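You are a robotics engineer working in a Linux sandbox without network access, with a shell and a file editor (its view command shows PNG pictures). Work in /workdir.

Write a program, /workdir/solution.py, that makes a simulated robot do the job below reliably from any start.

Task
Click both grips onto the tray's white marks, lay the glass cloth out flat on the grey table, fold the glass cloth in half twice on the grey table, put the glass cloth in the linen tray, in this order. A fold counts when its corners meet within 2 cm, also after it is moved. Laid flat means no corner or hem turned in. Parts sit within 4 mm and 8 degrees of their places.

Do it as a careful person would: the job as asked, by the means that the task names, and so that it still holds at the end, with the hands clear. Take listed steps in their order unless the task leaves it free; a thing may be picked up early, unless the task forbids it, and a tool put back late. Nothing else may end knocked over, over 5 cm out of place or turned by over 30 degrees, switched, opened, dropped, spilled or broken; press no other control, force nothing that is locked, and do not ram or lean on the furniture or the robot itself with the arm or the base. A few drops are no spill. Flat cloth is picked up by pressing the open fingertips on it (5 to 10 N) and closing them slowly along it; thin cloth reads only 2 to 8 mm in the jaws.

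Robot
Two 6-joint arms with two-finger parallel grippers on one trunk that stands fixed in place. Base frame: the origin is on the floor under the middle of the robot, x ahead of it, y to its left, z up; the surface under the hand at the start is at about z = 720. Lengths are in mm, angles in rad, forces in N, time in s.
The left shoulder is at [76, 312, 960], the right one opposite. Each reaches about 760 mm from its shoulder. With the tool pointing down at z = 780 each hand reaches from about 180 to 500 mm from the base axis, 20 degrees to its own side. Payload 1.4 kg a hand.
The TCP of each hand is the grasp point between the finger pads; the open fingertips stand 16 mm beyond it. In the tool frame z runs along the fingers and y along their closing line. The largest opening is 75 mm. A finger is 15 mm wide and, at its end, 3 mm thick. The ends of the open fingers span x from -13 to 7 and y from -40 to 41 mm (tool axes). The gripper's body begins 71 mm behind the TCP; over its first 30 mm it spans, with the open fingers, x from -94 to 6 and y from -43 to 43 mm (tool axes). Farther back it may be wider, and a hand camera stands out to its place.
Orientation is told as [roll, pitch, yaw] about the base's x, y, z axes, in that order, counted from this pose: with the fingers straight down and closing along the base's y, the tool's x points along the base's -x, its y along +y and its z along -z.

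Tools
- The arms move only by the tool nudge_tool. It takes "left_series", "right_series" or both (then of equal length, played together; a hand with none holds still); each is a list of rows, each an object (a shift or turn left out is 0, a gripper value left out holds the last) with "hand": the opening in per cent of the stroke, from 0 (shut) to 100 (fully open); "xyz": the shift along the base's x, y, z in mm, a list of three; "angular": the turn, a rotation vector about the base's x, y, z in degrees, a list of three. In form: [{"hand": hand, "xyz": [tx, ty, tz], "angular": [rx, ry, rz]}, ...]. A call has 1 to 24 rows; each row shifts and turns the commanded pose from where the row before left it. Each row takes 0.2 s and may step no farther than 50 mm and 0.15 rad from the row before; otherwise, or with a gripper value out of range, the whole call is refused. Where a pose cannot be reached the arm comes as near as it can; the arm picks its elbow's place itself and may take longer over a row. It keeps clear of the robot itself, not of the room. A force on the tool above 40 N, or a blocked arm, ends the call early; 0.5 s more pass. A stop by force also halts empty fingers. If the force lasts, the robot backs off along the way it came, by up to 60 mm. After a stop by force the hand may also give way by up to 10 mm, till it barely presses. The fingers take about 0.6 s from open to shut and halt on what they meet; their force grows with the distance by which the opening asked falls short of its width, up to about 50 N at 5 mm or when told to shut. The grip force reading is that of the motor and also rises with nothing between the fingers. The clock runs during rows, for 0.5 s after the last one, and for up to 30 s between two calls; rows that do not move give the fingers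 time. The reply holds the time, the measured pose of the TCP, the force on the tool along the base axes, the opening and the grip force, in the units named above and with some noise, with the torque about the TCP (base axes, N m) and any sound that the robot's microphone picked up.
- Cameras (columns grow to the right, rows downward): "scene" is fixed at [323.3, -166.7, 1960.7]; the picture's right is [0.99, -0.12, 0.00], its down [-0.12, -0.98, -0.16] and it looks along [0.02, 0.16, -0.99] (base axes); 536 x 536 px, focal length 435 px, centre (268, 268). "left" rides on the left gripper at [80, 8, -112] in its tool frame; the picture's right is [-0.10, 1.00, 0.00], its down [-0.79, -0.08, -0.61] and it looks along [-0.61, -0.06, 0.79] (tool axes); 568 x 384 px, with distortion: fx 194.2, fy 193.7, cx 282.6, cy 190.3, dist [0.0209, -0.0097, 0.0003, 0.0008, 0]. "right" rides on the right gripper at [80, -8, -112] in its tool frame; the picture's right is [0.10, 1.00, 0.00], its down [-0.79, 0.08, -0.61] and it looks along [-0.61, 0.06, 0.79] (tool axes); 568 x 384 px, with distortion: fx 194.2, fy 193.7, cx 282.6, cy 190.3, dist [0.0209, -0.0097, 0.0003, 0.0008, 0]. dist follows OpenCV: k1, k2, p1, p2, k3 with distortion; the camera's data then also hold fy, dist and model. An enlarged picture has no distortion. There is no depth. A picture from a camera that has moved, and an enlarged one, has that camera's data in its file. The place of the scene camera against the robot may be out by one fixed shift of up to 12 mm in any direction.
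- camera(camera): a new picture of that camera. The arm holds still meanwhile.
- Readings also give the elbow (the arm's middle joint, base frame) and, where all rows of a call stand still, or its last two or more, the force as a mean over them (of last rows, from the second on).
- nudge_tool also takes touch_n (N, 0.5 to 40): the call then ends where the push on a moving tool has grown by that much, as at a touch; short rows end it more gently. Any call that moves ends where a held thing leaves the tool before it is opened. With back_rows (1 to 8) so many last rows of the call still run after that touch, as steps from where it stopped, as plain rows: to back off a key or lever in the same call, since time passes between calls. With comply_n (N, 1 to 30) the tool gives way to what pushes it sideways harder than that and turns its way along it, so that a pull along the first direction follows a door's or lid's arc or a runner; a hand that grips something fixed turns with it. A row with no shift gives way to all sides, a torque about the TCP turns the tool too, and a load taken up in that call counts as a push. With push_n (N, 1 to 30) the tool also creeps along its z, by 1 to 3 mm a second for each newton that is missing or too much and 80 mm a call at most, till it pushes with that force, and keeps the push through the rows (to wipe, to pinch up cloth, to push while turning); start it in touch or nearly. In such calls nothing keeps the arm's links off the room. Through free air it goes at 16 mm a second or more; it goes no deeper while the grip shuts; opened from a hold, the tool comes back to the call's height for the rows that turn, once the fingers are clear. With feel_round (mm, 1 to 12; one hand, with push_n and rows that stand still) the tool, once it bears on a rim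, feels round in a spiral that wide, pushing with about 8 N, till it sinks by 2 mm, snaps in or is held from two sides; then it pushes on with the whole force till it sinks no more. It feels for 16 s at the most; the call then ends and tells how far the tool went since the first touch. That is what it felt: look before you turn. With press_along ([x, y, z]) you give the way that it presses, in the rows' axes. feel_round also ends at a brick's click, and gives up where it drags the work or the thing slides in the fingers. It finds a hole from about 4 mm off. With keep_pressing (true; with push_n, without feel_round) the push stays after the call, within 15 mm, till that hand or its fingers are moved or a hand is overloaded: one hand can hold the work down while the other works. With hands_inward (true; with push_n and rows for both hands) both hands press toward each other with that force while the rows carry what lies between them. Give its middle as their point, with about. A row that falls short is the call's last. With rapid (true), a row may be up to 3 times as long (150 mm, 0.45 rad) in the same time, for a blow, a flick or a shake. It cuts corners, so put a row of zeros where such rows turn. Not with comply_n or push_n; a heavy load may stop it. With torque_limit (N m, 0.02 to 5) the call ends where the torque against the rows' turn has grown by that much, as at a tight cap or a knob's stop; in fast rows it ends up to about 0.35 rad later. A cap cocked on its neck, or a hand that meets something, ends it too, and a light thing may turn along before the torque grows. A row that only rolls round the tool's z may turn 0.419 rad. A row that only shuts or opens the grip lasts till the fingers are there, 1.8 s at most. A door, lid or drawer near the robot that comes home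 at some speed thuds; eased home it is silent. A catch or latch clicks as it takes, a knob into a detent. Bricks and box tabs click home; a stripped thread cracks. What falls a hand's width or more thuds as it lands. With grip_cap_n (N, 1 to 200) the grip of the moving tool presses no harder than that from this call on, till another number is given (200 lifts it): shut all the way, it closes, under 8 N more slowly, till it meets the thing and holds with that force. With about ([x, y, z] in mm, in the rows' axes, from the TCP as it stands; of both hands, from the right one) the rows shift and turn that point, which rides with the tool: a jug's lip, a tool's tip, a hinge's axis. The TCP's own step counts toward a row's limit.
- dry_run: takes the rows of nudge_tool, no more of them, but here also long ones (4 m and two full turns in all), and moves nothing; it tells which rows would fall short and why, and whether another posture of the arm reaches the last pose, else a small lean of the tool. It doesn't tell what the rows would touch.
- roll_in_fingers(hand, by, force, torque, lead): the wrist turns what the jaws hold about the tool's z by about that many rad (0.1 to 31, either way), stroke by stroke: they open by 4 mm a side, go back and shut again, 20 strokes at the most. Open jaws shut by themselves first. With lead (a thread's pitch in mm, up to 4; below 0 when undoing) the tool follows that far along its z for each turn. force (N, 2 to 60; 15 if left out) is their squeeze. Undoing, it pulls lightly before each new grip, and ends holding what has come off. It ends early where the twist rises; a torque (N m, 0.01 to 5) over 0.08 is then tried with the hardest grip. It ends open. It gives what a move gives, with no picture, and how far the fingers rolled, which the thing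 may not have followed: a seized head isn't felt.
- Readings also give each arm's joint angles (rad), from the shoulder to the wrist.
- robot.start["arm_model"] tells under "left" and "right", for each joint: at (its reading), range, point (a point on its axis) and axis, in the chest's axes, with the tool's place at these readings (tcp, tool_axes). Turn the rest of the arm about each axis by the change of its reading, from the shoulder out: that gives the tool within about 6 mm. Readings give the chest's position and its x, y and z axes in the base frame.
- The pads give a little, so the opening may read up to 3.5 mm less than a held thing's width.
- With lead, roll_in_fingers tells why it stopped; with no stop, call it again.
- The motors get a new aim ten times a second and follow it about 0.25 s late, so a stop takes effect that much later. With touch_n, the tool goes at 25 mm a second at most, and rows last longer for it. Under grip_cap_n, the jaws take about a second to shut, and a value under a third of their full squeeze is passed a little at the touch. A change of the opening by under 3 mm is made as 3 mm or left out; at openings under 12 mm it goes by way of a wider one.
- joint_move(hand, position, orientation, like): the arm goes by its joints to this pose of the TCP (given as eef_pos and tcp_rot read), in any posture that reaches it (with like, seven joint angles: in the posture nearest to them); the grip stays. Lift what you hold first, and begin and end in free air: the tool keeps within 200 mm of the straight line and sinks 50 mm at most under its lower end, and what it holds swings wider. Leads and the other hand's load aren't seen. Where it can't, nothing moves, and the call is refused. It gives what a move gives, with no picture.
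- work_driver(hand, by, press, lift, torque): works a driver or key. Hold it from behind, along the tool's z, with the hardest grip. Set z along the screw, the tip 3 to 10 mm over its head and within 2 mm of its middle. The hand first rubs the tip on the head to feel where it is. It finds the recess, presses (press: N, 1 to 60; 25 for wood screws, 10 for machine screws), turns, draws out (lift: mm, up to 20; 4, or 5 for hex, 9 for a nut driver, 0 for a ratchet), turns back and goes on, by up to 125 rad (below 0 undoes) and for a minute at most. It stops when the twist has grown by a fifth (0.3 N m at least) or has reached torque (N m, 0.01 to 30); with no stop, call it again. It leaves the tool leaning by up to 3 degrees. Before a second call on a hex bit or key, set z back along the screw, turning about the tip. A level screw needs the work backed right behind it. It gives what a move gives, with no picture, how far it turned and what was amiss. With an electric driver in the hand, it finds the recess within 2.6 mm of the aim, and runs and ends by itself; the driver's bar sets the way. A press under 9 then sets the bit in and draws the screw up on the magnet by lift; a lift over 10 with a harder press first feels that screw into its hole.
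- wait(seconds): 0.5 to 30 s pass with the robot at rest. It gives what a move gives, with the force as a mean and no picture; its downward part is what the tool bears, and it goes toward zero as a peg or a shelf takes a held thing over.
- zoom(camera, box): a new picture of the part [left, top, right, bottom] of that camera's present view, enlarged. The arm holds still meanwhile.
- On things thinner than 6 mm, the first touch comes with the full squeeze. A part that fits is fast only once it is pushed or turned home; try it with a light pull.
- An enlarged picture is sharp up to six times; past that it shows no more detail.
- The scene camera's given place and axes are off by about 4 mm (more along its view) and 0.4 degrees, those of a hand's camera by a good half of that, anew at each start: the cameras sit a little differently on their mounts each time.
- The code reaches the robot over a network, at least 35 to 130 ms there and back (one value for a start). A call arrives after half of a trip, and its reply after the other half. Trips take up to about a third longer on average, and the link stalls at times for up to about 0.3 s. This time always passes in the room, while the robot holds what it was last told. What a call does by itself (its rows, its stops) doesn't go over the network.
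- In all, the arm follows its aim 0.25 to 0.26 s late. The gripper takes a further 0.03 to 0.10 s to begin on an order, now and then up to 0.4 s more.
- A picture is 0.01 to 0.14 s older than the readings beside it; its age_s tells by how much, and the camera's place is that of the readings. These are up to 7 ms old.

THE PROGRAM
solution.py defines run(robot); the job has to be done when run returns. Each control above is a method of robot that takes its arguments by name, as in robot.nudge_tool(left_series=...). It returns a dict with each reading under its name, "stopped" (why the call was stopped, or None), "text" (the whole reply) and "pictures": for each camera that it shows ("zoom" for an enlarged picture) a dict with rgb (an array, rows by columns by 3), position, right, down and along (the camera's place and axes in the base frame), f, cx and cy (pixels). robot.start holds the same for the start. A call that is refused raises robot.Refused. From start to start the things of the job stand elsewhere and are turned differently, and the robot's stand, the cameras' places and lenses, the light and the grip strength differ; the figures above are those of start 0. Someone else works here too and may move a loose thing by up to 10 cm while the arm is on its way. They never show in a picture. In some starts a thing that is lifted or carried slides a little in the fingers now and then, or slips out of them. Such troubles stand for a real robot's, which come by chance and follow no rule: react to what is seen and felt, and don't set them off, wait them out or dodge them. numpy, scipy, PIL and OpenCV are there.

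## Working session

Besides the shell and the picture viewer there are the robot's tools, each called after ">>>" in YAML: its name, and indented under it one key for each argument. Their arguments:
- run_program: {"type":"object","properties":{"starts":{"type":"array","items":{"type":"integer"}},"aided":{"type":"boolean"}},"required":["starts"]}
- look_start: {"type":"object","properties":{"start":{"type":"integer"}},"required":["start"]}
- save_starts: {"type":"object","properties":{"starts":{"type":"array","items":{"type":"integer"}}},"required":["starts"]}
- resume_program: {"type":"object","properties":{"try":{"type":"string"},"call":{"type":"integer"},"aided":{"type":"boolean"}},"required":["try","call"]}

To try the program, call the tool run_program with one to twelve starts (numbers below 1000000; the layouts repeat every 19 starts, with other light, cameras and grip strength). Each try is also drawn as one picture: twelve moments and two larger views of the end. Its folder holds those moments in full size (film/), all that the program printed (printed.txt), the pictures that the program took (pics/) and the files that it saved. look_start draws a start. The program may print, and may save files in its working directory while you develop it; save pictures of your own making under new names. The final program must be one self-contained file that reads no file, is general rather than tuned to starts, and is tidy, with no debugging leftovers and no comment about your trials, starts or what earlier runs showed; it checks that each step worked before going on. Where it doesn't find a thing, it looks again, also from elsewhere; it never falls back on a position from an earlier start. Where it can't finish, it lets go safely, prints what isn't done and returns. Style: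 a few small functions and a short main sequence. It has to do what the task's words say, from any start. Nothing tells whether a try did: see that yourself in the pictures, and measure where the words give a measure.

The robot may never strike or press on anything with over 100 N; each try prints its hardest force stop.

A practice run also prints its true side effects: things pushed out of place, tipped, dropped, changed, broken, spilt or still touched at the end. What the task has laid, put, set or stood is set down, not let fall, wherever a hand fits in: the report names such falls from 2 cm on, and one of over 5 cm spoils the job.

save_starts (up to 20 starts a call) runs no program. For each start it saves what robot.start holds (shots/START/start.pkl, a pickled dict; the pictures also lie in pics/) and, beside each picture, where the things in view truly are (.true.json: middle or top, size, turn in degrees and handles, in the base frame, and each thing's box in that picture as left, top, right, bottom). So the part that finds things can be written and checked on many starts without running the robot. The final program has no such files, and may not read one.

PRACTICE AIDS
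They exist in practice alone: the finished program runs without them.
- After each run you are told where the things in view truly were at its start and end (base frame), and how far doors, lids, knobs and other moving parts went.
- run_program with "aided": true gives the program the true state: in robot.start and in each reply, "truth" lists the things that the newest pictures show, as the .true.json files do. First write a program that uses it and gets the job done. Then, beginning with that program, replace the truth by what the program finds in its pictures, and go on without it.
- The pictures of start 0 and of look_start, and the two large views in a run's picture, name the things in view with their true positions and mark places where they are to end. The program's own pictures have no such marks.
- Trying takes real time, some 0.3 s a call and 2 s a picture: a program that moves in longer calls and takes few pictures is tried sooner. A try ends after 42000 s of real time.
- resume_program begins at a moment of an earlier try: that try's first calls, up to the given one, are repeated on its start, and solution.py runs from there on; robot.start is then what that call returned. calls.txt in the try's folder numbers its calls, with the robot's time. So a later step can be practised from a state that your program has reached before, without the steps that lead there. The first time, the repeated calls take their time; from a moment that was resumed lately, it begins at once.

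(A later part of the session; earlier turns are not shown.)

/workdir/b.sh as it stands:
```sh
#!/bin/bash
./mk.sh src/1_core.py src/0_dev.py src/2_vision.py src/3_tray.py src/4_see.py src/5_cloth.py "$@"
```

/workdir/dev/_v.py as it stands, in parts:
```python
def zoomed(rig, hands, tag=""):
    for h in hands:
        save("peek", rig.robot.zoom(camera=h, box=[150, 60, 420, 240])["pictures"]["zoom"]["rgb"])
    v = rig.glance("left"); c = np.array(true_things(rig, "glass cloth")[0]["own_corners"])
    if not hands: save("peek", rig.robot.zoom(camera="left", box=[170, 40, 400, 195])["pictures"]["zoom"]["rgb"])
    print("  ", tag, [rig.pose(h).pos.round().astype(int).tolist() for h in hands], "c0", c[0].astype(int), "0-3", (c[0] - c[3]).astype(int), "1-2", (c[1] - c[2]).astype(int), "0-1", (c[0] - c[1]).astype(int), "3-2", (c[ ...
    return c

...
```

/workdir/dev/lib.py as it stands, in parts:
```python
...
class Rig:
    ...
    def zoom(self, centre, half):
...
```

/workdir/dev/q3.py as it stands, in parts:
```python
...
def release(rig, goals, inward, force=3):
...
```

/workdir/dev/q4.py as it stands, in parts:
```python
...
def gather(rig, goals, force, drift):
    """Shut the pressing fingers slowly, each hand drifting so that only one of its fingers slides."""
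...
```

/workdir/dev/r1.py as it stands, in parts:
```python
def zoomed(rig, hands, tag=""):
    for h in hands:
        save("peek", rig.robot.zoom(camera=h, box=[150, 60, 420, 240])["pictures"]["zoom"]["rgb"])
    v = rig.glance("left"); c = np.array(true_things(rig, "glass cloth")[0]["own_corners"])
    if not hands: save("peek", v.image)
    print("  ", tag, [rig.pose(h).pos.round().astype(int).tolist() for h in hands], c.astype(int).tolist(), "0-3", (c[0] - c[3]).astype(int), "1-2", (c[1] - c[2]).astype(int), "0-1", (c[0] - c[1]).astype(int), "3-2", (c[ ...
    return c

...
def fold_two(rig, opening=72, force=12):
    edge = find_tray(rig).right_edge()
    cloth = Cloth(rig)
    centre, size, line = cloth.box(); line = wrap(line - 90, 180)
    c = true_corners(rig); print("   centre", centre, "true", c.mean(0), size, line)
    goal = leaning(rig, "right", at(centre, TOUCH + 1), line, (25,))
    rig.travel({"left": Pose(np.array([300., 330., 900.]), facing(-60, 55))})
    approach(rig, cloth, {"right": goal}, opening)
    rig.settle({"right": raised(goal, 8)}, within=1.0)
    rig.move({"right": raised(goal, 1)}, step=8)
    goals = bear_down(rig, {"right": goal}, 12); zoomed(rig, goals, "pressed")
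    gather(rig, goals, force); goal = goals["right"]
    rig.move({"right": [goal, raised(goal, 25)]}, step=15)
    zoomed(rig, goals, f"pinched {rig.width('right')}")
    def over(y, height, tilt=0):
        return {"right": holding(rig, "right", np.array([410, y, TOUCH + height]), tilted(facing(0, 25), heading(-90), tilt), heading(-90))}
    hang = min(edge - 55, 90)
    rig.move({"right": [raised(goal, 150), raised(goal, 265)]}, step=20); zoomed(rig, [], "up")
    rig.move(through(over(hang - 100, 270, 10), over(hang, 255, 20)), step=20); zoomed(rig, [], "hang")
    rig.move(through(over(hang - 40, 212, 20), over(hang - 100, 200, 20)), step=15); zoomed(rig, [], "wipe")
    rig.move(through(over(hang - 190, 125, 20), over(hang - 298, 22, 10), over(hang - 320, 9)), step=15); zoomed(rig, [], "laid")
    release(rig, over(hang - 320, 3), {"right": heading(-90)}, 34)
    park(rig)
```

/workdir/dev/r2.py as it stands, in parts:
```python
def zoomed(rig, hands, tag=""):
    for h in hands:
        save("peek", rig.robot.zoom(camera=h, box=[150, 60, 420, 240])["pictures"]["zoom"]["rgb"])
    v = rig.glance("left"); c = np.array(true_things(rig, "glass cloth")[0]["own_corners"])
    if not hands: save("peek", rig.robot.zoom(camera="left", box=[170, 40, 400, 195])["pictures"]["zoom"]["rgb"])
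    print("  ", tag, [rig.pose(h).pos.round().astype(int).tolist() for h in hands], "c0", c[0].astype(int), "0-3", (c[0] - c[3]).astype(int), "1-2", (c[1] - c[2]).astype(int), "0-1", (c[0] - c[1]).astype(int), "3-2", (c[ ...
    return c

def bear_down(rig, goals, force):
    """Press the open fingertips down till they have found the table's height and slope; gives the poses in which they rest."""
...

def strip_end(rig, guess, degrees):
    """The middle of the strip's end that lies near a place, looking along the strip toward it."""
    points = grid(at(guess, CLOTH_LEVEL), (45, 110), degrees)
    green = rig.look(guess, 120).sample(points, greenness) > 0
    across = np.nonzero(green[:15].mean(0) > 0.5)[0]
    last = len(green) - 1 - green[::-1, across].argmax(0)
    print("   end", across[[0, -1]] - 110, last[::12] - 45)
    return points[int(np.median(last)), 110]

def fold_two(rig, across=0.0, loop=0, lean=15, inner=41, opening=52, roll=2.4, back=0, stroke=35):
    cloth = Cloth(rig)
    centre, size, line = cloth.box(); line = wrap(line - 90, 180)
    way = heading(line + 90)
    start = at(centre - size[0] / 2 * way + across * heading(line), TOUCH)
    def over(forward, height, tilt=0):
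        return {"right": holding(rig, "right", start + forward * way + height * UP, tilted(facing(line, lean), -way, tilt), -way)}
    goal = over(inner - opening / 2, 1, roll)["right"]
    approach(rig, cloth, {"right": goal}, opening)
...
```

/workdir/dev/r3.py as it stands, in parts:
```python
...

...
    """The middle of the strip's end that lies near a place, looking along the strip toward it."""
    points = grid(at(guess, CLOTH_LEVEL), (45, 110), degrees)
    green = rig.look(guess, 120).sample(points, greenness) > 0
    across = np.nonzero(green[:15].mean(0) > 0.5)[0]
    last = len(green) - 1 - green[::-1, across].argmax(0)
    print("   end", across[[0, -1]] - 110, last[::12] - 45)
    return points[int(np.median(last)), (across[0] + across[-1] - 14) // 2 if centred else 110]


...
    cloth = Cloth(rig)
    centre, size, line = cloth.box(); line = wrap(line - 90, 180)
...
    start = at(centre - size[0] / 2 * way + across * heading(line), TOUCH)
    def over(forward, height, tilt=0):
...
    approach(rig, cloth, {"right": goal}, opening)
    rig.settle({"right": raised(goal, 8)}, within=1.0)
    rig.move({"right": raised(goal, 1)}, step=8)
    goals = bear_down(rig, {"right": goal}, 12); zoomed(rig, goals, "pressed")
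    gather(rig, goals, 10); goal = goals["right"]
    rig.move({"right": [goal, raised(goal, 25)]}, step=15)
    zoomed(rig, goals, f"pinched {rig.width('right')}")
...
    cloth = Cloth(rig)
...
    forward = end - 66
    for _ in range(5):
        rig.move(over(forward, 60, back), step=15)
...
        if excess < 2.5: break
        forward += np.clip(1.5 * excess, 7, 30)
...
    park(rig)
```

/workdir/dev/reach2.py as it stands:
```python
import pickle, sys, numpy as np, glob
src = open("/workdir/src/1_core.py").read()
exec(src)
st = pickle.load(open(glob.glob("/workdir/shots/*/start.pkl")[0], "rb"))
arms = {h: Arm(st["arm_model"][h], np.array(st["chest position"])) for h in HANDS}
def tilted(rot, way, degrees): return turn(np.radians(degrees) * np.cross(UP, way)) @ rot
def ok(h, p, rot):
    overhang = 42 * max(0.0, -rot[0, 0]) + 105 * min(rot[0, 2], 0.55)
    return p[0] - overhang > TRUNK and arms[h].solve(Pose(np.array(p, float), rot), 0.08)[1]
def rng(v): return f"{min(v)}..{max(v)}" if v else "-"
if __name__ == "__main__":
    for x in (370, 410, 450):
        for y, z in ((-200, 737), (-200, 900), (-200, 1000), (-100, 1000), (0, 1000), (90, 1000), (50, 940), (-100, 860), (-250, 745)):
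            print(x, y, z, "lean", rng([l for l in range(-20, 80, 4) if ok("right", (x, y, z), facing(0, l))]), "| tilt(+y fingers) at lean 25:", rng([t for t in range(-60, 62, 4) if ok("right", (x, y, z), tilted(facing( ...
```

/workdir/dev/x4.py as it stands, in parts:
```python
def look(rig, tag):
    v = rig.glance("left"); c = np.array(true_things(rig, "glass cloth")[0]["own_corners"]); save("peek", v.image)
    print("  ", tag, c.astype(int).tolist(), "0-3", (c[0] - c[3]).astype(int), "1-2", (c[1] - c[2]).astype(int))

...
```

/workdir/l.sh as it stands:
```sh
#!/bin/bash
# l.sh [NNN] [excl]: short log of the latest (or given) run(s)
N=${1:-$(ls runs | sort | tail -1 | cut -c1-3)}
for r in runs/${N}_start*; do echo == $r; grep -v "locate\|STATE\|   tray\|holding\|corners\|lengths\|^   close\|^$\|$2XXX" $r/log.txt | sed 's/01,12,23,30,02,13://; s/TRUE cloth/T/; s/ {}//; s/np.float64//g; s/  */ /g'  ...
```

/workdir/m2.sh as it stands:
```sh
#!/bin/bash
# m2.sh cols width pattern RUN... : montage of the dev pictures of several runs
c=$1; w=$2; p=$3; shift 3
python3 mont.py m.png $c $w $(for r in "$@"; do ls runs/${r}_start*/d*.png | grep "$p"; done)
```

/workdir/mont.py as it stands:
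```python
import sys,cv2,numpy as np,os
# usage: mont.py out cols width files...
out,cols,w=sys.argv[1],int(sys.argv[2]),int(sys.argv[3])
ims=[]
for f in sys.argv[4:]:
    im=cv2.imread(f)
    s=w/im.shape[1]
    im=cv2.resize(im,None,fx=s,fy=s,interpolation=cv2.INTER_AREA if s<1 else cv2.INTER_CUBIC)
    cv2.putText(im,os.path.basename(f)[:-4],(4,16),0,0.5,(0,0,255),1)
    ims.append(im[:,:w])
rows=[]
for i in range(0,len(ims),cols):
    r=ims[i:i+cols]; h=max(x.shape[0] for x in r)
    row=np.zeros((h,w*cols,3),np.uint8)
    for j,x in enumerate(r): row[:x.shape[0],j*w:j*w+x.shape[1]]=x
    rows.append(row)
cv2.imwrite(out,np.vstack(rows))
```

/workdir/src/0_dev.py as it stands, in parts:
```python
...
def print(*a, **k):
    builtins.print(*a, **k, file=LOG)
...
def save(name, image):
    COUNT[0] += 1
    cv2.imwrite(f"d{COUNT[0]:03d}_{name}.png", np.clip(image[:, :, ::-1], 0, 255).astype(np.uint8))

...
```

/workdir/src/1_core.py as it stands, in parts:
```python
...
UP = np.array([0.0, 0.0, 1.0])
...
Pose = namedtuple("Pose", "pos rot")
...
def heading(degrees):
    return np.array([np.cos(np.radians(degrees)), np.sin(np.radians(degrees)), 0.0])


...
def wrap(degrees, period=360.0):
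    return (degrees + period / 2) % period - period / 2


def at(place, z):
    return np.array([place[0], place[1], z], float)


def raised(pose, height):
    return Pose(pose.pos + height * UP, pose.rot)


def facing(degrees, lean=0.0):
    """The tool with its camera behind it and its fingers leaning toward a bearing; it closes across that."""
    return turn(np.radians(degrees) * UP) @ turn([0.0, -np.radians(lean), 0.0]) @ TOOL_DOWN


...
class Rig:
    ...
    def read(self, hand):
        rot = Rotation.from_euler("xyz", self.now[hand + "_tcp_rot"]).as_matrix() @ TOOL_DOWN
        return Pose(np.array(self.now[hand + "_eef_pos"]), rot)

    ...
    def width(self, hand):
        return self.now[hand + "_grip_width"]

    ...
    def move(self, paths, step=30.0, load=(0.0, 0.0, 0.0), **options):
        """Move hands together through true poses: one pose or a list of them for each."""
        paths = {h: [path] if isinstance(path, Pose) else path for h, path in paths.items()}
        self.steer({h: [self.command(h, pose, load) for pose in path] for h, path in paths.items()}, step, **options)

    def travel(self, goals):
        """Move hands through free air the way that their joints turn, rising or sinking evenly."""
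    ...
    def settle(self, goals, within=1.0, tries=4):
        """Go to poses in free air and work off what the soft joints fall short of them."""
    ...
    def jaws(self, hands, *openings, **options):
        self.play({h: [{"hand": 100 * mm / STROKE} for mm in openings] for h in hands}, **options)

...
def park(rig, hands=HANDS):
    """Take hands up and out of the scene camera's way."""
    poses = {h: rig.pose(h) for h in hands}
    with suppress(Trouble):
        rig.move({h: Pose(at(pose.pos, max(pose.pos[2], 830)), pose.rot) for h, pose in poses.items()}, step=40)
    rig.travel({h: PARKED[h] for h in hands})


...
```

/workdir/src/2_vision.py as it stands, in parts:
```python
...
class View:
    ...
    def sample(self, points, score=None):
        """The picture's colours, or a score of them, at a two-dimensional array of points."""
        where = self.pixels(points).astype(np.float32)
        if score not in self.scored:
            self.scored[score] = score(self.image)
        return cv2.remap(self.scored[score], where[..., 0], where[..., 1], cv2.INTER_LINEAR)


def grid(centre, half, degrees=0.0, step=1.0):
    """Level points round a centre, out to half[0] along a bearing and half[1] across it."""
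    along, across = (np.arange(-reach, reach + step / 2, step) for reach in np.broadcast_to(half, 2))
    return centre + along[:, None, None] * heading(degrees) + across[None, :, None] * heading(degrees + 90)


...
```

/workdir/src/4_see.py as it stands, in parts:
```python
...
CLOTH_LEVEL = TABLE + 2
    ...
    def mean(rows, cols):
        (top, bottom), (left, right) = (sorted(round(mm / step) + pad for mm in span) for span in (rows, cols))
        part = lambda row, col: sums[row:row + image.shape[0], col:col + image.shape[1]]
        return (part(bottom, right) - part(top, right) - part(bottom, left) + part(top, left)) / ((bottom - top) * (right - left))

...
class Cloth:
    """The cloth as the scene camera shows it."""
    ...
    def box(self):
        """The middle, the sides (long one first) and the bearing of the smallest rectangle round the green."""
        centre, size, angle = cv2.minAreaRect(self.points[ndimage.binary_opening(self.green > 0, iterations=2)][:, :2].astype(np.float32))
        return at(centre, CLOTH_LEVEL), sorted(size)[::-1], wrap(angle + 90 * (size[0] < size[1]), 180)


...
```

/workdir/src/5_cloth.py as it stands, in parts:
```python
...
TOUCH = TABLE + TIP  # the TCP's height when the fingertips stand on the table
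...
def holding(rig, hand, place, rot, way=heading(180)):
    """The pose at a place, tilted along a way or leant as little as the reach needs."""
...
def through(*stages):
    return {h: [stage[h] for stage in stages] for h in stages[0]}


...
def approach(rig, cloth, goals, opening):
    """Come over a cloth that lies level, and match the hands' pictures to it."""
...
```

```bash
cd /workdir && for r in 087 088; do W=220 ./l.sh $r "felt\|pressed\| end "; done; ./m2.sh 7 230 "peek\|cloth" 087 088
```

```text
== runs/087_start3
 T [[359, 110, 723], [364, 107, 721], [378, -387, 721], [378, -381, 729]] 0.5 734.0 [ 6.2 494.2 10. 491.4 497.4 488.3]
 pinched 6.7 [[489, -364, 761]] c0 [357 100 723] 0-3 [-30 489 -3] 1-2 [-27 492 0] 0-1 [-5 3 2] 3-2 [-2 6 5]
 end [-80 73] [-19 -10 -9 -8 -8 -8 -9 -9 -10 -11 -11 -9]
 far end [442.4 98.2 722. ] [ 0.3 -9. 0. ]
 at -66 fold [-42. 12. 11.]
 at -45 fold [-1. -2. -2. -3. -3.]
 low [] c0 [357 100 723] 0-3 [-15 82 -20] 1-2 [-21 84 -7] 0-1 [-5 3 2] 3-2 [-11 5 15]
 opened [] c0 [357 100 723] 0-3 [-10 14 -18] 1-2 [-7 69 -7] 0-1 [-5 2 2] 3-2 [-2 57 13]
 risen [] c0 [357 104 723] 0-3 [-7 8 -3] 1-2 [ -2 8 -16] 0-1 [-4 4 2] 3-2 [ 1 4 -11]
 end [-86 70] [-3 -2 -3 -3 -3 -3 -4 -4 -4 -5 -5 -6]
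 fold [-0.1 4. 0. ]
 T [[357, 104, 723], [361, 100, 721], [363, 92, 737], [364, 96, 726]] 0.27 742.0 [ 6. 18. 11.7 11. 19.4 7.1]
 end [-72 80] [ 0 -1 -1 -1 -2 -3 -5 -6 -7 -7 -7 -20]
 note: 334.2 ['stopped in row 3 (left hand): the held thing left the tool; the commanded pose is now the measured one']
 note: 338.9 ['stopped in row 2 (left hand): the held thing left the tool; the commanded pose is now the measured one']
 pinched 5.0 [[437, 67, 751]] c0 [377 119 731] 0-3 [-4 4 -6] 1-2 [ 5 6 -36] 0-1 [-1 5 10] 3-2 [ 8 7 -20]
 up [] c0 [393 19 957] 0-3 [ 3 3 -8] 1-2 [ 12 4 -34] 0-1 [ 6 2 -1] 3-2 [ 15 3 -27]
 hang [] c0 [522 252 944] 0-3 [-5 6 -8] 1-2 [-28 44 -58] 0-1 [ -2 -17 1] 3-2 [-25 21 -49]
 laid [] c0 [342 243 726] 0-3 [-2 -3 -6] 1-2 [ -6 40 -42] 0-1 [-36 -32 1] 3-2 [-40 11 -35]
 T [[335, 233, 726], [377, 276, 726], [333, 236, 731], [333, 238, 726]] 0.24 761.0 [60.1 59.7 5.4 5.4 6.2 58.1]
 box (array([452.1, 309.6, 722. ]), [245.42611694335938, 155.04910278320312], 2.5692408084869385)
== runs/088_start12
 T [[366, 74, 721], [377, 72, 721], [357, -424, 721], [358, -416, 732]] 0.51 735.0 [ 11.2 496.4 13.6 490.2 498.1 488.5]
 pinched 4.3 [[464, -387, 757]] c0 [367 59 721] 0-3 [ 6 491 -4] 1-2 [ 15 494 0] 0-1 [-10 2 0] 3-2 [-1 5 4]
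 end [-79 72] [-30 -17 -15 -15 -15 -15 -15 -15 -15 -15 -15 -15]
 far end [452.2 76.2 722. ] [ -0.5 -15. 0. ]
 at -66 fold [ 1. -25. 2. 2. 2.]
 at -58 fold [-3. -3. -3. -3. -3. -3.]
 low [] c0 [367 59 721] 0-3 [-32 111 -31] 1-2 [-34 103 -10] 0-1 [-10 2 0] 3-2 [-12 -6 21]
 opened [] c0 [367 59 721] 0-3 [-15 84 -21] 1-2 [-11 98 -6] 0-1 [-10 2 0] 3-2 [-6 16 15]
 risen [] c0 [367 59 721] 0-3 [-13 10 -16] 1-2 [-16 85 -6] 0-1 [-10 2 0] 3-2 [-13 77 10]
 end [-86 70] [-3 -1 -1 -1 -1 -1 -1 -1 -1 -1 -1 -2]
 fold [0. 1. 0.]
 T [[367, 59, 721], [377, 57, 721], [393, -28, 727], [380, 49, 737]] 0.26 742.0 [10.2 86.7 78.7 22.9 91. 18.1]
 end [-71 68] [-2 -1 -1 -1 -2 -3 -3 -4 -5 -6 -6]
 pinched 5.9 [[436, 46, 765]] c0 [382 68 758] 0-3 [-4 5 -8] 1-2 [-11 69 13] 0-1 [-9 3 7] 3-2 [-16 67 28]
 up [] c0 [380 -32 981] 0-3 [-3 2 -6] 1-2 [-12 67 -9] 0-1 [-7 7 8] 3-2 [-16 72 5]
 hang [] c0 [575 195 979] 0-3 [-3 -3 -6] 1-2 [-64 -9 -1] 0-1 [-8 -3 7] 3-2 [-69 -9 12]
 laid [] c0 [380 208 754] 0-3 [-5 -4 -8] 1-2 [-65 -13 10] 0-1 [-5 -5 14] 3-2 [-65 -14 32]
 T [[367, 198, 726], [379, 206, 726], [440, 211, 740], [367, 205, 730]] 0.25 762.0 [14.4 62.8 73.9 8.1 75.5 12.7]
 box (array([492.8, 281.6, 722. ]), [254.33151245117188, 159.00694274902344], -5.710594177246094)
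```

View /workdir/m.png

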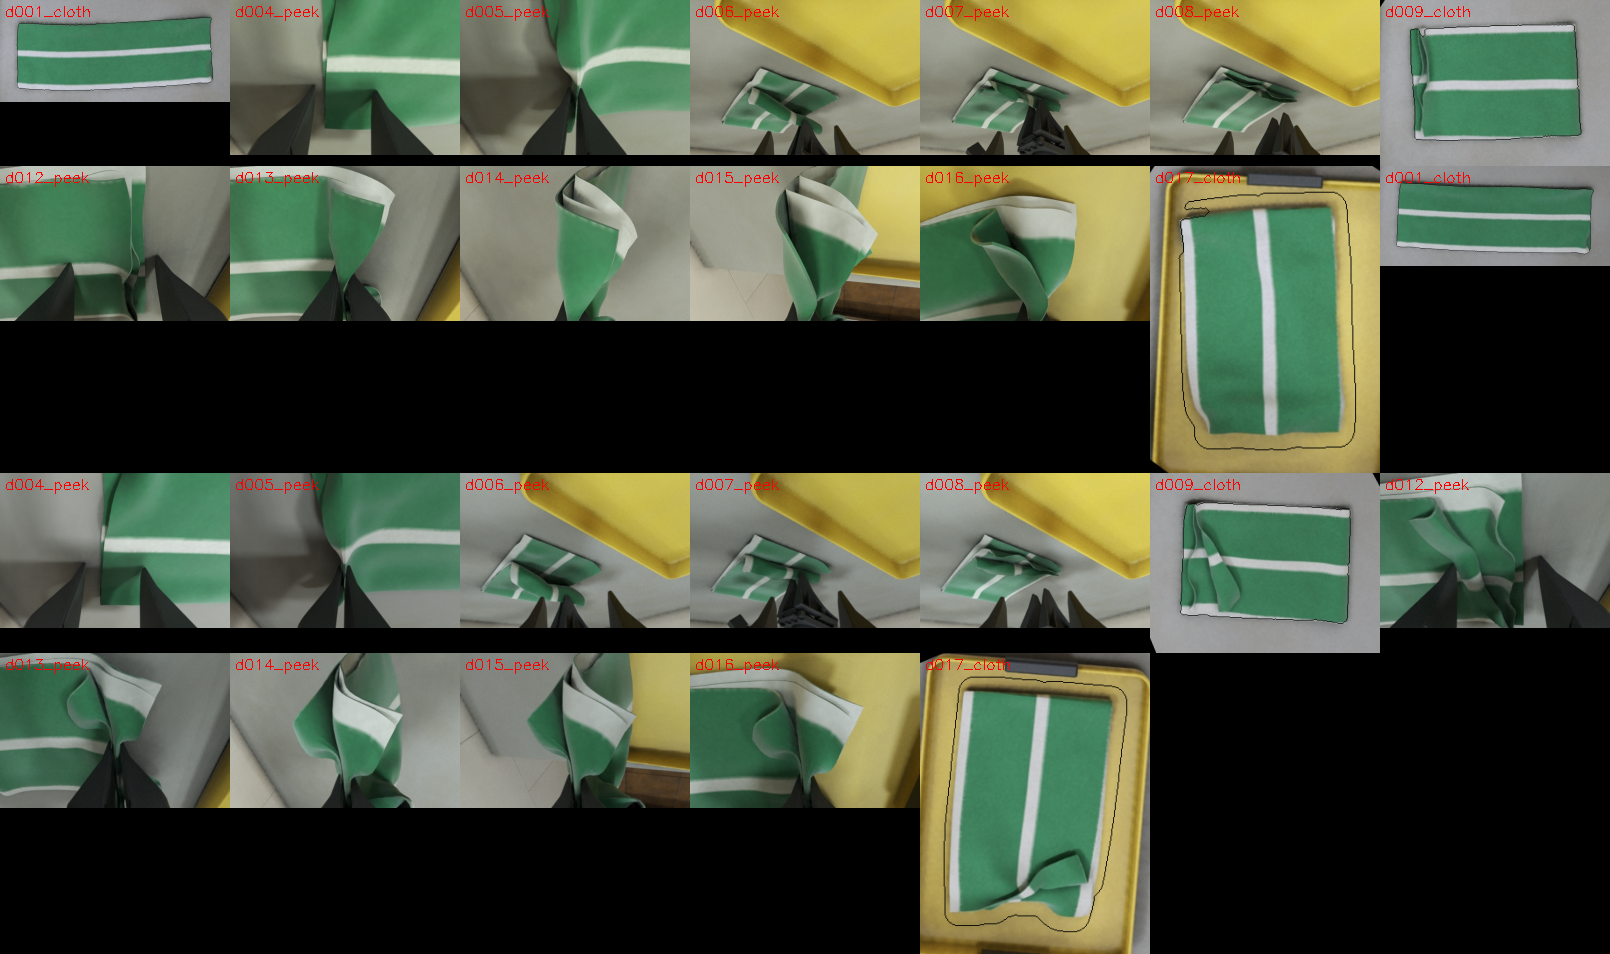

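```bash
cd /workdir
python3 - <<'E'
s = open("dev/r2.py").read()
s = s[:s.index("def fold_two")] + '''
def fold_two(rig, across=0.0, loop=-3, lean=25, inner=45, opening=52, roll=2.4, back=55, low=30):
    cloth = Cloth(rig)
    centre, size, line = cloth.box(); line = wrap(line - 90, 180)
    way = heading(line - 90)
    start = at(centre - size[0] / 2 * way + across * heading(line), TOUCH)
    def over(forward, height, tilt=0):
        return {"right": holding(rig, "right", start + forward * way + height * UP, tilted(facing(line, lean), way, tilt), way)}
    goal = over(inner - opening / 2, 1, -roll)["right"]
    approach(rig, cloth, {"right": goal}, opening)
    rig.settle({"right": raised(goal, 8)}, within=1.0)
    rig.move({"right": raised(goal, 1)}, step=8)
    goals = bear_down(rig, {"right": goal}, 12); zoomed(rig, goals, "pressed")
    gather(rig, goals, 10); goal = goals["right"]
    rig.move({"right": [goal, raised(goal, 25)]}, step=15)
    zoomed(rig, goals, f"pinched {rig.width('right')}")
    rig.move(through(over(25, 100), over(25, 200), over(90, 190, 10)), step=20)
    cloth = Cloth(rig)
    tips = cloth.points[cloth.green > 0]; far = tips[(tips @ way) > (tips @ way).max() - 25].mean(0) + 12 * way
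    far = strip_end(rig, far, line - 90, True)
    end = (far - start) @ way; start += ((far - start) @ heading(line) + across) * heading(line)
    print("   far end", far, end)
    rig.travel({"left": Pose(np.array([330., 230., 880.]), facing(-70, 40))})
    rig.move(through(over(end - 190, 160, 0.4 * back), over(end - 130, 120, 0.8 * back)), step=15); zoomed(rig, goals, "mid")
    forward = end - 66
    for _ in range(5):
        rig.move(over(forward, 60, back), step=15)
        points = grid(at(far - size[0] / 2 * way, CLOTH_LEVEL + 4), (50, 70), line + 90)
        green = rig.look(points[50, 70], 120).sample(points, greenness) > 0
        lasts = (len(green) - 1 - green[::-1].argmax(0) - 50.0)[green[:10].mean(0) > 0.8]
        print("   at", round(forward - end), "fold", lasts[::20])
        excess = np.percentile(lasts, 60) - loop
        if excess < 2.5: break
        forward += np.clip(1.5 * excess, 7, 30)
    zoomed(rig, goals, "low"); zoomed(rig, [], "low")
    rig.move(over(forward + 5, low, back), step=12)
    rig.jaws(["right"], 14, 30, 45); zoomed(rig, [], "opened")
    rig.move(through(over(forward + 45, low + 10, back), over(forward + 55, 80, back)), step=10); zoomed(rig, [], "risen")
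    park(rig)
'''
s = s.replace("def strip_end(rig, guess, degrees):", "def strip_end(rig, guess, degrees, centred=False):").replace("return points[int(np.median(last)), 110]", "return points[int(np.median(last)), (across[0] + across[-1] + 14) // 2 if centred else 110] if degrees > -180 else 0")
s = s.replace("(across[0] + across[-1] + 14) // 2", "(across[0] + across[-1] - 14) // 2").replace(" if degrees > -180 else 0", "")
open("dev/r3.py", "w").write(s)
E
./x4.py r3 "lambda rig: fold_two(rig, across=-7)" 076_start12:-1 077_start3:-1 078_start9:-1
```

```text
076_start12 resume at ['215', '247.7', 's', 'nudge_tool']
077_start3 resume at ['239', '267.1', 's', 'nudge_tool']
078_start9 resume at ['265', '342.3', 's', 'nudge_tool']
built
```

>>> resume_program:
  try: "076_start12"
  call: 215
  aided: true

```text
start 12: the program ran to its end; ended at 293 s after 50 calls; force stops 0; side effects: none; picture: runs/089_start12/film.png
truly, at the start (base frame, mm): linen tray middle [499.0, 259.0, 740.0], turned -95.0 degrees; tray grip middle [451.0, 283.0, 736.0], turned -95.0 degrees; tray grip middle [547.0, 234.0, 736.0], turned -95.0 degrees; glass cloth middle [539.0, -268.0, 738.0], its own corners [[484.0, -154.0, 721.0], [626.0, -178.0, 721.0], [532.0, -300.0, 743.0], [375.0, -360.0, 722.0]], 30% lying open; grey table top [647.0, -61.0, 720.0], turned -90.0 degrees; linen tray top [499.0, 259.0, 725.0], turned -5.0 degrees
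truly, at the end (base frame, mm): linen tray middle [490.0, 266.0, 740.0], turned -94.0 degrees; tray grip middle [328.0, 278.0, 759.0], turned -95.0 degrees; tray grip middle [653.0, 253.0, 759.0], turned -94.0 degrees; glass cloth middle [426.0, -182.0, 725.0], its own corners [[356.0, -292.0, 736.0], [371.0, -294.0, 738.0], [354.0, -313.0, 721.0], [355.0, -305.0, 732.0]], 26% lying open; grey table top [647.0, -61.0, 720.0], turned -90.0 degrees; linen tray top [490.0, 266.0, 725.0], turned -4.0 degrees
```

```bash
cd /workdir && W=220 ./l.sh 089 "felt"; ./m2.sh 5 320 "peek\|cloth" 089
```

```text
== runs/089_start12
 T [[366, 74, 721], [377, 72, 721], [357, -424, 721], [358, -416, 732]] 0.51 735.0 [ 11.2 496.4 13.6 490.2 498.1 488.5]
 felt [((-1.2), (0.49))] [15.9]
 felt [((0.0), (0.37))] [16.8]
 pressed [[445, 75, 738]] c0 [366 74 721] 0-3 [ 8 490 -11] 1-2 [ 20 496 0] 0-1 [-11 2 0] 3-2 [ 1 8 11]
 pinched 2.8 [[445, 71, 756]] c0 [400 80 735] 0-3 [ 44 481 3] 1-2 [ 56 485 0] 0-1 [-10 3 14] 3-2 [ 2 7 11]
 T [[394, 21, 920], [418, 23, 906], [354, -313, 721], [355, -305, 732]] 0.33 935.0 [ 27.9 388.9 13.6 378.3 390.8 376.6]
 end [-71 78] [ 1 1 1 0 -1 -2 -2 -3 -3 -4 -4 0]
 far end [ 428. -290.4 722. ] 382.19160486464625
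 mid [[426, -159, 856]] c0 [ 359 -210 854] 0-3 [ 4 95 122] 1-2 [ 45 176 106] 0-1 [-40 -73 27] 3-2 [ 1 8 11]
 at -66 fold [-15. 3. 2. 1. 0. -1.]
 at -58 fold [ 0. -1. -2. -3. -4. -5.]
 low [[426, -232, 795]] c0 [ 355 -270 790] 0-3 [ 0 35 58] 1-2 [ 41 109 58] 0-1 [-40 -66 11] 3-2 [ 1 8 11]
 low [] c0 [ 355 -271 789] 0-3 [ 0 34 57] 1-2 [ 41 109 58] 0-1 [-40 -67 10] 3-2 [ 1 8 11]
 opened [] c0 [ 358 -292 736] 0-3 [ 3 13 4] 1-2 [15 33 36] 0-1 [-11 -12 -21] 3-2 [ 1 8 11]
 risen [] c0 [ 356 -292 736] 0-3 [ 1 13 4] 1-2 [17 19 17] 0-1 [-15 2 -2] 3-2 [ 1 8 11]
 T [[356, -292, 736], [371, -294, 738], [354, -313, 721], [355, -305, 732]] 0.26 749.0 [15.3 30.6 13.6 13.6 25.9 20.3]
 box (array([ 431.4, -168.9, 722. ]), [257.7817687988281, 166.09173583984375], -86.28471040725708)
```

View /workdir/m.png

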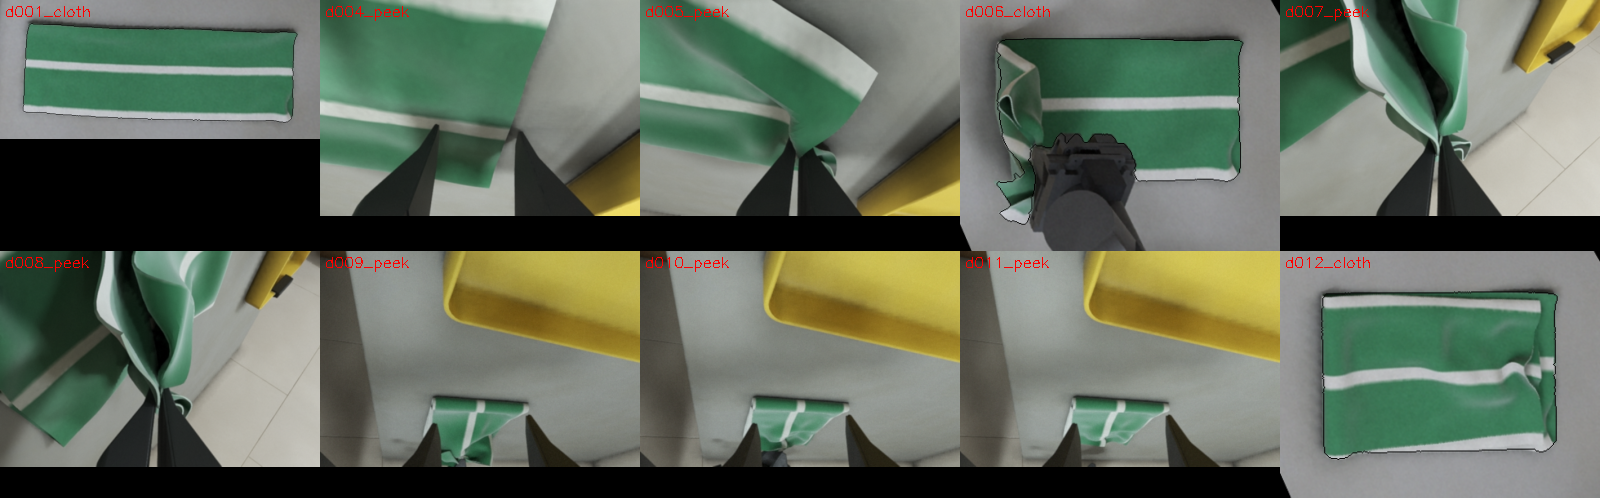

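```bash
cd /workdir
python3 - <<'E'
s = open("dev/r1.py").read()
s = s.replace("line, (25,))", "line, (0,))")
s = s.replace('''c.astype(int).tolist(), "0-3"''', '''"c0", c[0].astype(int), "0-3"''')
s = s.replace('''    if not hands: save("peek", v.image)''', '''    if not hands and tag in ("up", "wipe"): save("peek", rig.robot.zoom(camera="left", box=[170, 50, 400, 230])["pictures"]["zoom"]["rgb"])''')
s = s.replace("Pose(np.array([300., 330., 900.]), facing(-60, 55))", "Pose(np.array([250., 230., 900.]), facing(-60, 40))")
a = s.index("    def over(y")
s = s[:a] + '''    def over(y, height, tilt=0):
        return {"right": holding(rig, "right", np.array([400, y, TOUCH + height]), tilted(facing(0, 0), heading(-90), tilt), heading(-90))}
    hang = min(edge - 55, 20)
    rig.move(through(over(goal.pos[1], 150, 10), over(goal.pos[1], 265, 25)), step=20); zoomed(rig, [], "up")
    rig.move(through(over(hang, 255, 35)), step=20); zoomed(rig, [], "hang")
    rig.move(through(over(hang - 40, 212, 25), over(hang - 100, 200, 20)), step=15); zoomed(rig, [], "wipe")
    rig.move(through(over(hang - 190, 125, 20), over(hang - 298, 22, 10), over(hang - 340, 9)), step=15); zoomed(rig, [], "laid")
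    release(rig, over(hang - 340, 3), {"right": heading(-90)}, 34)
    park(rig)
'''
open("dev/r1.py", "w").write(s)
E
./x4.py r1 "lambda rig: fold_two(rig, {267: 72, 247: 60, 342: 66}[int(rig.now['t'] // 1) - (1 if int(rig.now['t']) not in (267, 247, 342) else 0)], 13)" 076_start12:-1 077_start3:-1 078_start9:-1
```

```text
076_start12 resume at ['215', '247.7', 's', 'nudge_tool']
077_start3 resume at ['239', '267.1', 's', 'nudge_tool']
078_start9 resume at ['265', '342.3', 's', 'nudge_tool']
built
```

>>> resume_program:
  try: "077_start3"
  call: 239
  aided: true

```text
start 3: the program ran to its end; ended at 314 s after 43 calls; force stops 0; side effects: none; picture: runs/090_start3/film.png
truly, at the start (base frame, mm): linen tray middle [454.0, 299.0, 740.0], turned -93.0 degrees; tray grip middle [405.0, 321.0, 736.0], turned -93.0 degrees; tray grip middle [503.0, 276.0, 736.0], turned -93.0 degrees; glass cloth middle [489.0, -218.0, 738.0], its own corners [[434.0, -104.0, 721.0], [576.0, -128.0, 721.0], [482.0, -250.0, 743.0], [325.0, -310.0, 722.0]], 30% lying open; grey table top [597.0, -11.0, 720.0], turned -90.0 degrees; linen tray top [454.0, 299.0, 725.0], turned -3.0 degrees
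truly, at the end (base frame, mm): linen tray middle [441.0, 304.0, 740.0], turned -93.0 degrees; tray grip middle [278.0, 311.0, 759.0], turned -93.0 degrees; tray grip middle [604.0, 296.0, 759.0], turned -93.0 degrees; glass cloth middle [401.0, -210.0, 728.0], its own corners [[351.0, -89.0, 724.0], [356.0, -86.0, 722.0], [340.0, -63.0, 721.0], [318.0, -146.0, 721.0]], 27% lying open; grey table top [597.0, -11.0, 720.0], turned -90.0 degrees; linen tray top [441.0, 304.0, 725.0], turned -3.0 degrees
```

>>> resume_program:
  try: "076_start12"
  call: 215
  aided: true

```text
start 12: the program ran to its end; ended at 299 s after 44 calls; force stops 0; side effects: none; picture: runs/091_start12/film.png
truly, at the start (base frame, mm): linen tray middle [499.0, 259.0, 740.0], turned -95.0 degrees; tray grip middle [451.0, 283.0, 736.0], turned -95.0 degrees; tray grip middle [547.0, 234.0, 736.0], turned -95.0 degrees; glass cloth middle [539.0, -268.0, 738.0], its own corners [[484.0, -154.0, 721.0], [626.0, -178.0, 721.0], [532.0, -300.0, 743.0], [375.0, -360.0, 722.0]], 30% lying open; grey table top [647.0, -61.0, 720.0], turned -90.0 degrees; linen tray top [499.0, 259.0, 725.0], turned -5.0 degrees
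truly, at the end (base frame, mm): linen tray middle [490.0, 266.0, 740.0], turned -94.0 degrees; tray grip middle [328.0, 278.0, 759.0], turned -95.0 degrees; tray grip middle [653.0, 253.0, 759.0], turned -94.0 degrees; glass cloth middle [402.0, -233.0, 725.0], its own corners [[329.0, -100.0, 721.0], [363.0, -106.0, 721.0], [347.0, -106.0, 723.0], [337.0, -130.0, 721.0]], 26% lying open; grey table top [647.0, -61.0, 720.0], turned -90.0 degrees; linen tray top [490.0, 266.0, 725.0], turned -4.0 degrees
```

>>> resume_program:
  try: "078_start9"
  call: 265
  aided: true

```text
start 9: the program ran to its end; ended at 389 s after 41 calls; force stops 0; side effects: none; picture: runs/092_start9/film.png
truly, at the start (base frame, mm): linen tray middle [505.0, 218.0, 740.0], turned -92.0 degrees; tray grip middle [456.0, 240.0, 736.0], turned -92.0 degrees; tray grip middle [555.0, 196.0, 736.0], turned -92.0 degrees; glass cloth middle [539.0, -318.0, 738.0], its own corners [[484.0, -204.0, 721.0], [626.0, -228.0, 721.0], [532.0, -350.0, 743.0], [375.0, -410.0, 722.0]], 30% lying open; grey table top [647.0, -111.0, 720.0], turned -90.0 degrees; linen tray top [505.0, 218.0, 725.0], turned -2.0 degrees
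truly, at the end (base frame, mm): linen tray middle [504.0, 224.0, 740.0], turned -91.0 degrees; tray grip middle [341.0, 228.0, 759.0], turned -92.0 degrees; tray grip middle [667.0, 220.0, 759.0], turned -92.0 degrees; glass cloth middle [416.0, -189.0, 734.0], its own corners [[383.0, -88.0, 735.0], [458.0, -58.0, 721.0], [408.0, -198.0, 721.0], [354.0, -131.0, 727.0]], 22% lying open; grey table top [647.0, -111.0, 720.0], turned -90.0 degrees; linen tray top [504.0, 224.0, 725.0], turned -1.0 degrees
```

```bash
cd /workdir && for r in 090 091 092; do W=220 ./l.sh $r "felt"; done; python3 mont.py m.png 4 330 $(for r in 090 091 092; do ls runs/${r}_*/d00[567]_peek.png; ls runs/${r}_*/d*cloth.png | tail -1; done)
```

```text
== runs/090_start3
 T [[359, 110, 723], [364, 107, 721], [378, -387, 721], [378, -381, 729]] 0.5 734.0 [ 6.2 494.2 10. 491.4 497.4 488.3]
 T [[359, 110, 723], [364, 107, 721], [378, -387, 721], [378, -381, 729]] 0.5 734.0 [ 6.2 494.2 10. 491.4 497.4 488.3]
 centre [ 450.3 -141.2 722. ] true [ 369.8 -137.8 723.5] [496.72747802734375, 161.64051818847656] 1.7780120372772217
 felt [((0.4), (0.55))] [14.9]
 felt [((-0.4), (0.13))] [13.0]
 pressed [[453, -139, 738]] c0 [359 110 723] 0-3 [-19 491 -6] 1-2 [-14 494 0] 0-1 [-5 3 2] 3-2 [0 6 8]
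 pinched 3.4 [[448, -138, 759]] c0 [366 79 722] 0-3 [-16 437 -5] 1-2 [-13 446 0] 0-1 [-4 1 1] 3-2 [-1 10 6]
 up [] c0 [357 -86 753] 0-3 [24 46 6] 1-2 [13 16 26] 0-1 [ 0 12 6] 3-2 [-11 -18 26]
 hang [] c0 [354 74 746] 0-3 [39 24 4] 1-2 [21 22 19] 0-1 [5 5 6] 3-2 [-13 3 21]
 wipe [] c0 [349 39 722] 0-3 [19 59 -2] 1-2 [16 39 0] 0-1 [-6 -2 1] 3-2 [ -9 -22 3]
 laid [] c0 [352 -89 724] 0-3 [34 57 3] 1-2 [ 16 -23 1] 0-1 [-4 -2 2] 3-2 [-22 -82 0]
 T [[351, -89, 724], [356, -86, 722], [340, -63, 721], [318, -146, 721]] 0.27 748.0 [ 6.2 28. 85.9 65.9 28.4 71. ]
 box (array([ 408.4, -213.4, 722. ]), [275.881591796875, 177.3096466064453], 81.38435363769531)
== runs/091_start12
 T [[366, 74, 721], [377, 72, 721], [357, -424, 721], [358, -416, 732]] 0.51 735.0 [ 11.2 496.4 13.6 490.2 498.1 488.5]
 T [[366, 74, 721], [377, 72, 721], [357, -424, 721], [358, -416, 732]] 0.51 735.0 [ 11.2 496.4 13.6 490.2 498.1 488.5]
 centre [ 444.6 -158.7 722. ] true [ 364.5 -173.5 723.8] [500.0981750488281, 155.72760009765625] -1.8604583740234375
 felt [((-1.9), (0.25))] [14.7]
 pressed [[446, -159, 738]] c0 [366 74 721] 0-3 [ 8 490 -11] 1-2 [ 20 496 0] 0-1 [-11 2 0] 3-2 [ 1 8 11]
 pinched 2.8 [[445, -157, 759]] c0 [367 52 721] 0-3 [ 5 444 -10] 1-2 [ 16 452 0] 0-1 [-11 2 0] 3-2 [ 0 10 10]
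 up [] c0 [ 343 -167 747] 0-3 [-15 20 -8] 1-2 [ 9 4 -2] 0-1 [-21 0 9] 3-2 [ 3 -16 15]
 hang [] c0 [339 38 740] 0-3 [-15 22 -7] 1-2 [10 4 -2] 0-1 [-23 1 9] 3-2 [ 2 -17 14]
 wipe [] c0 [328 -6 721] 0-3 [-20 43 0] 1-2 [16 4 0] 0-1 [-38 8 0] 3-2 [ -2 -31 0]
 laid [] c0 [329 -99 722] 0-3 [-8 31 1] 1-2 [16 0 -2] 0-1 [-34 7 1] 3-2 [-10 -24 -2]
 T [[329, -100, 721], [363, -106, 721], [347, -106, 723], [337, -130, 721]] 0.26 753.0 [34.5 16.1 26.1 31. 19.1 35.4]
 box (array([ 404.8, -212.1, 722. ]), [261.603271484375, 152.79017639160156], 85.04972076416016)
== runs/092_start9
 T [[371, 33, 723], [383, 39, 721], [388, -457, 721], [382, -454, 727]] 0.5 738.0 [ 13.6 496. 9. 487.1 490.3 493. ]
 T [[371, 33, 723], [383, 39, 721], [388, -457, 721], [382, -454, 727]] 0.5 738.0 [ 13.6 496. 9. 487.1 490.3 493. ]
 centre [ 449.9 -208.5 722. ] true [ 381. -209.8 723. ] [498.6617126464844, 155.72085571289062] 0.6380113363265991
 felt [((1.1), (0.31))] [14.9]
 pressed [[450, -208, 737]] c0 [371 33 723] 0-3 [-11 487 -4] 1-2 [ -5 496 0] 0-1 [-12 -6 2] 3-2 [-6 3 6]
 pinched 7.4 [[447, -207, 758]] c0 [371 16 725] 0-3 [-12 444 -1] 1-2 [ -8 457 0] 0-1 [-11 -5 4] 3-2 [-7 8 5]
 up [] c0 [ 408 -202 736] 0-3 [ 42 32 -21] 1-2 [-11 142 0] 0-1 [-18 -50 15] 3-2 [-71 60 36]
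 hang [] c0 [410 27 727] 0-3 [30 -2 -8] 1-2 [43 84 -2] 0-1 [-28 41 6] 3-2 [-15 127 12]
 wipe [] c0 [413 46 721] 0-3 [29 34 -1] 1-2 [41 91 0] 0-1 [-25 63 0] 3-2 [-13 120 1]
 laid [] c0 [383 -88 737] 0-3 [28 44 10] 1-2 [ 50 141 0] 0-1 [-75 -31 16] 3-2 [-53 66 6]
 T [[383, -88, 735], [458, -58, 721], [408, -198, 721], [354, -131, 727]] 0.22 773.0 [ 82. 148.7 86.3 52.5 113.7 127.2]
 box (array([ 399.3, -192.3, 722. ]), [292.89019775390625, 162.19232177734375], 77.22875213623047)
```

View /workdir/m.png

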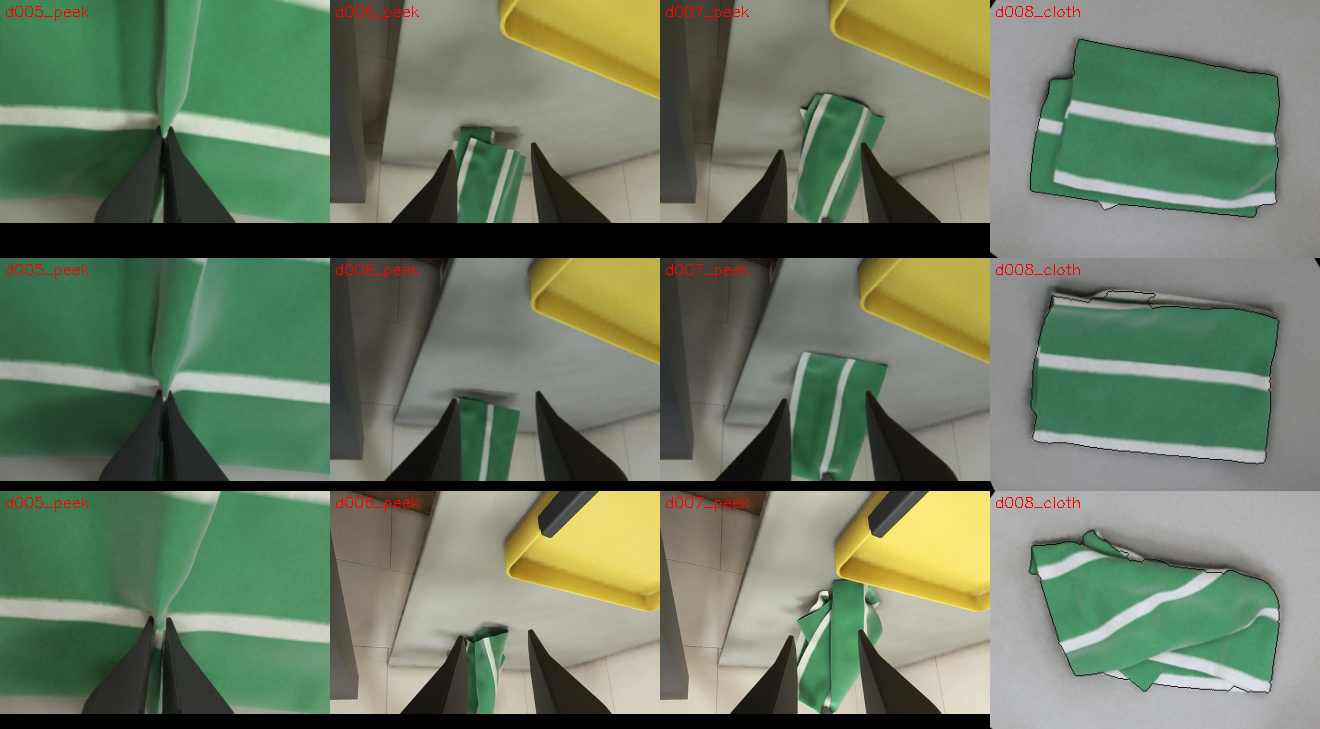

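```bash
cd /workdir
cat > dev/reach3.py <<'E'
exec(open("/workdir/dev/reach2.py").read().split('if __name__')[0])
for x in (360, 400, 440):
    for y, z in ((-330, 810), (-240, 880), (-150, 910), (-50, 870), (0, 820), (40, 790), (80, 780)):
        print(x, y, z, [(l, min([t for t in range(-100, 30, 5) if ok("right", (x, y, z), tilted(facing(0, l), heading(-90), t))] or [99])) for l in (0, 10, 20, 30)])
E
python3 dev/reach3.py
```

```text
360 -330 810 [(0, -75), (10, -80), (20, -85), (30, -80)]
360 -240 880 [(0, -50), (10, -60), (20, -70), (30, -80)]
360 -150 910 [(0, -25), (10, -35), (20, -50), (30, -60)]
360 -50 870 [(0, -15), (10, -25), (20, -35), (30, -45)]
360 0 820 [(0, -15), (10, -25), (20, -30), (30, -40)]
360 40 790 [(0, -10), (10, -20), (20, -25), (30, -35)]
360 80 780 [(0, -5), (10, -10), (20, -20), (30, -25)]
400 -330 810 [(0, -70), (10, -80), (20, -80), (30, -85)]
400 -240 880 [(0, -45), (10, -60), (20, -70), (30, -80)]
400 -150 910 [(0, -20), (10, -35), (20, -50), (30, -60)]
400 -50 870 [(0, -10), (10, -20), (20, -35), (30, -45)]
400 0 820 [(0, -10), (10, -20), (20, -30), (30, -40)]
400 40 790 [(0, -5), (10, -15), (20, -20), (30, -30)]
400 80 780 [(0, 5), (10, -5), (20, -10), (30, -20)]
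440 -330 810 [(0, -65), (10, -80), (20, -80), (30, -85)]
440 -240 880 [(0, -40), (10, -55), (20, -70), (30, -80)]
440 -150 910 [(0, -10), (10, -30), (20, -45), (30, -60)]
440 -50 870 [(0, 0), (10, -15), (20, -30), (30, -40)]
440 0 820 [(0, 0), (10, -10), (20, -25), (30, -35)]
440 40 790 [(0, 10), (10, -5), (20, -15), (30, -25)]
440 80 780 [(0, 15), (10, 5), (20, -5), (30, -15)]
```

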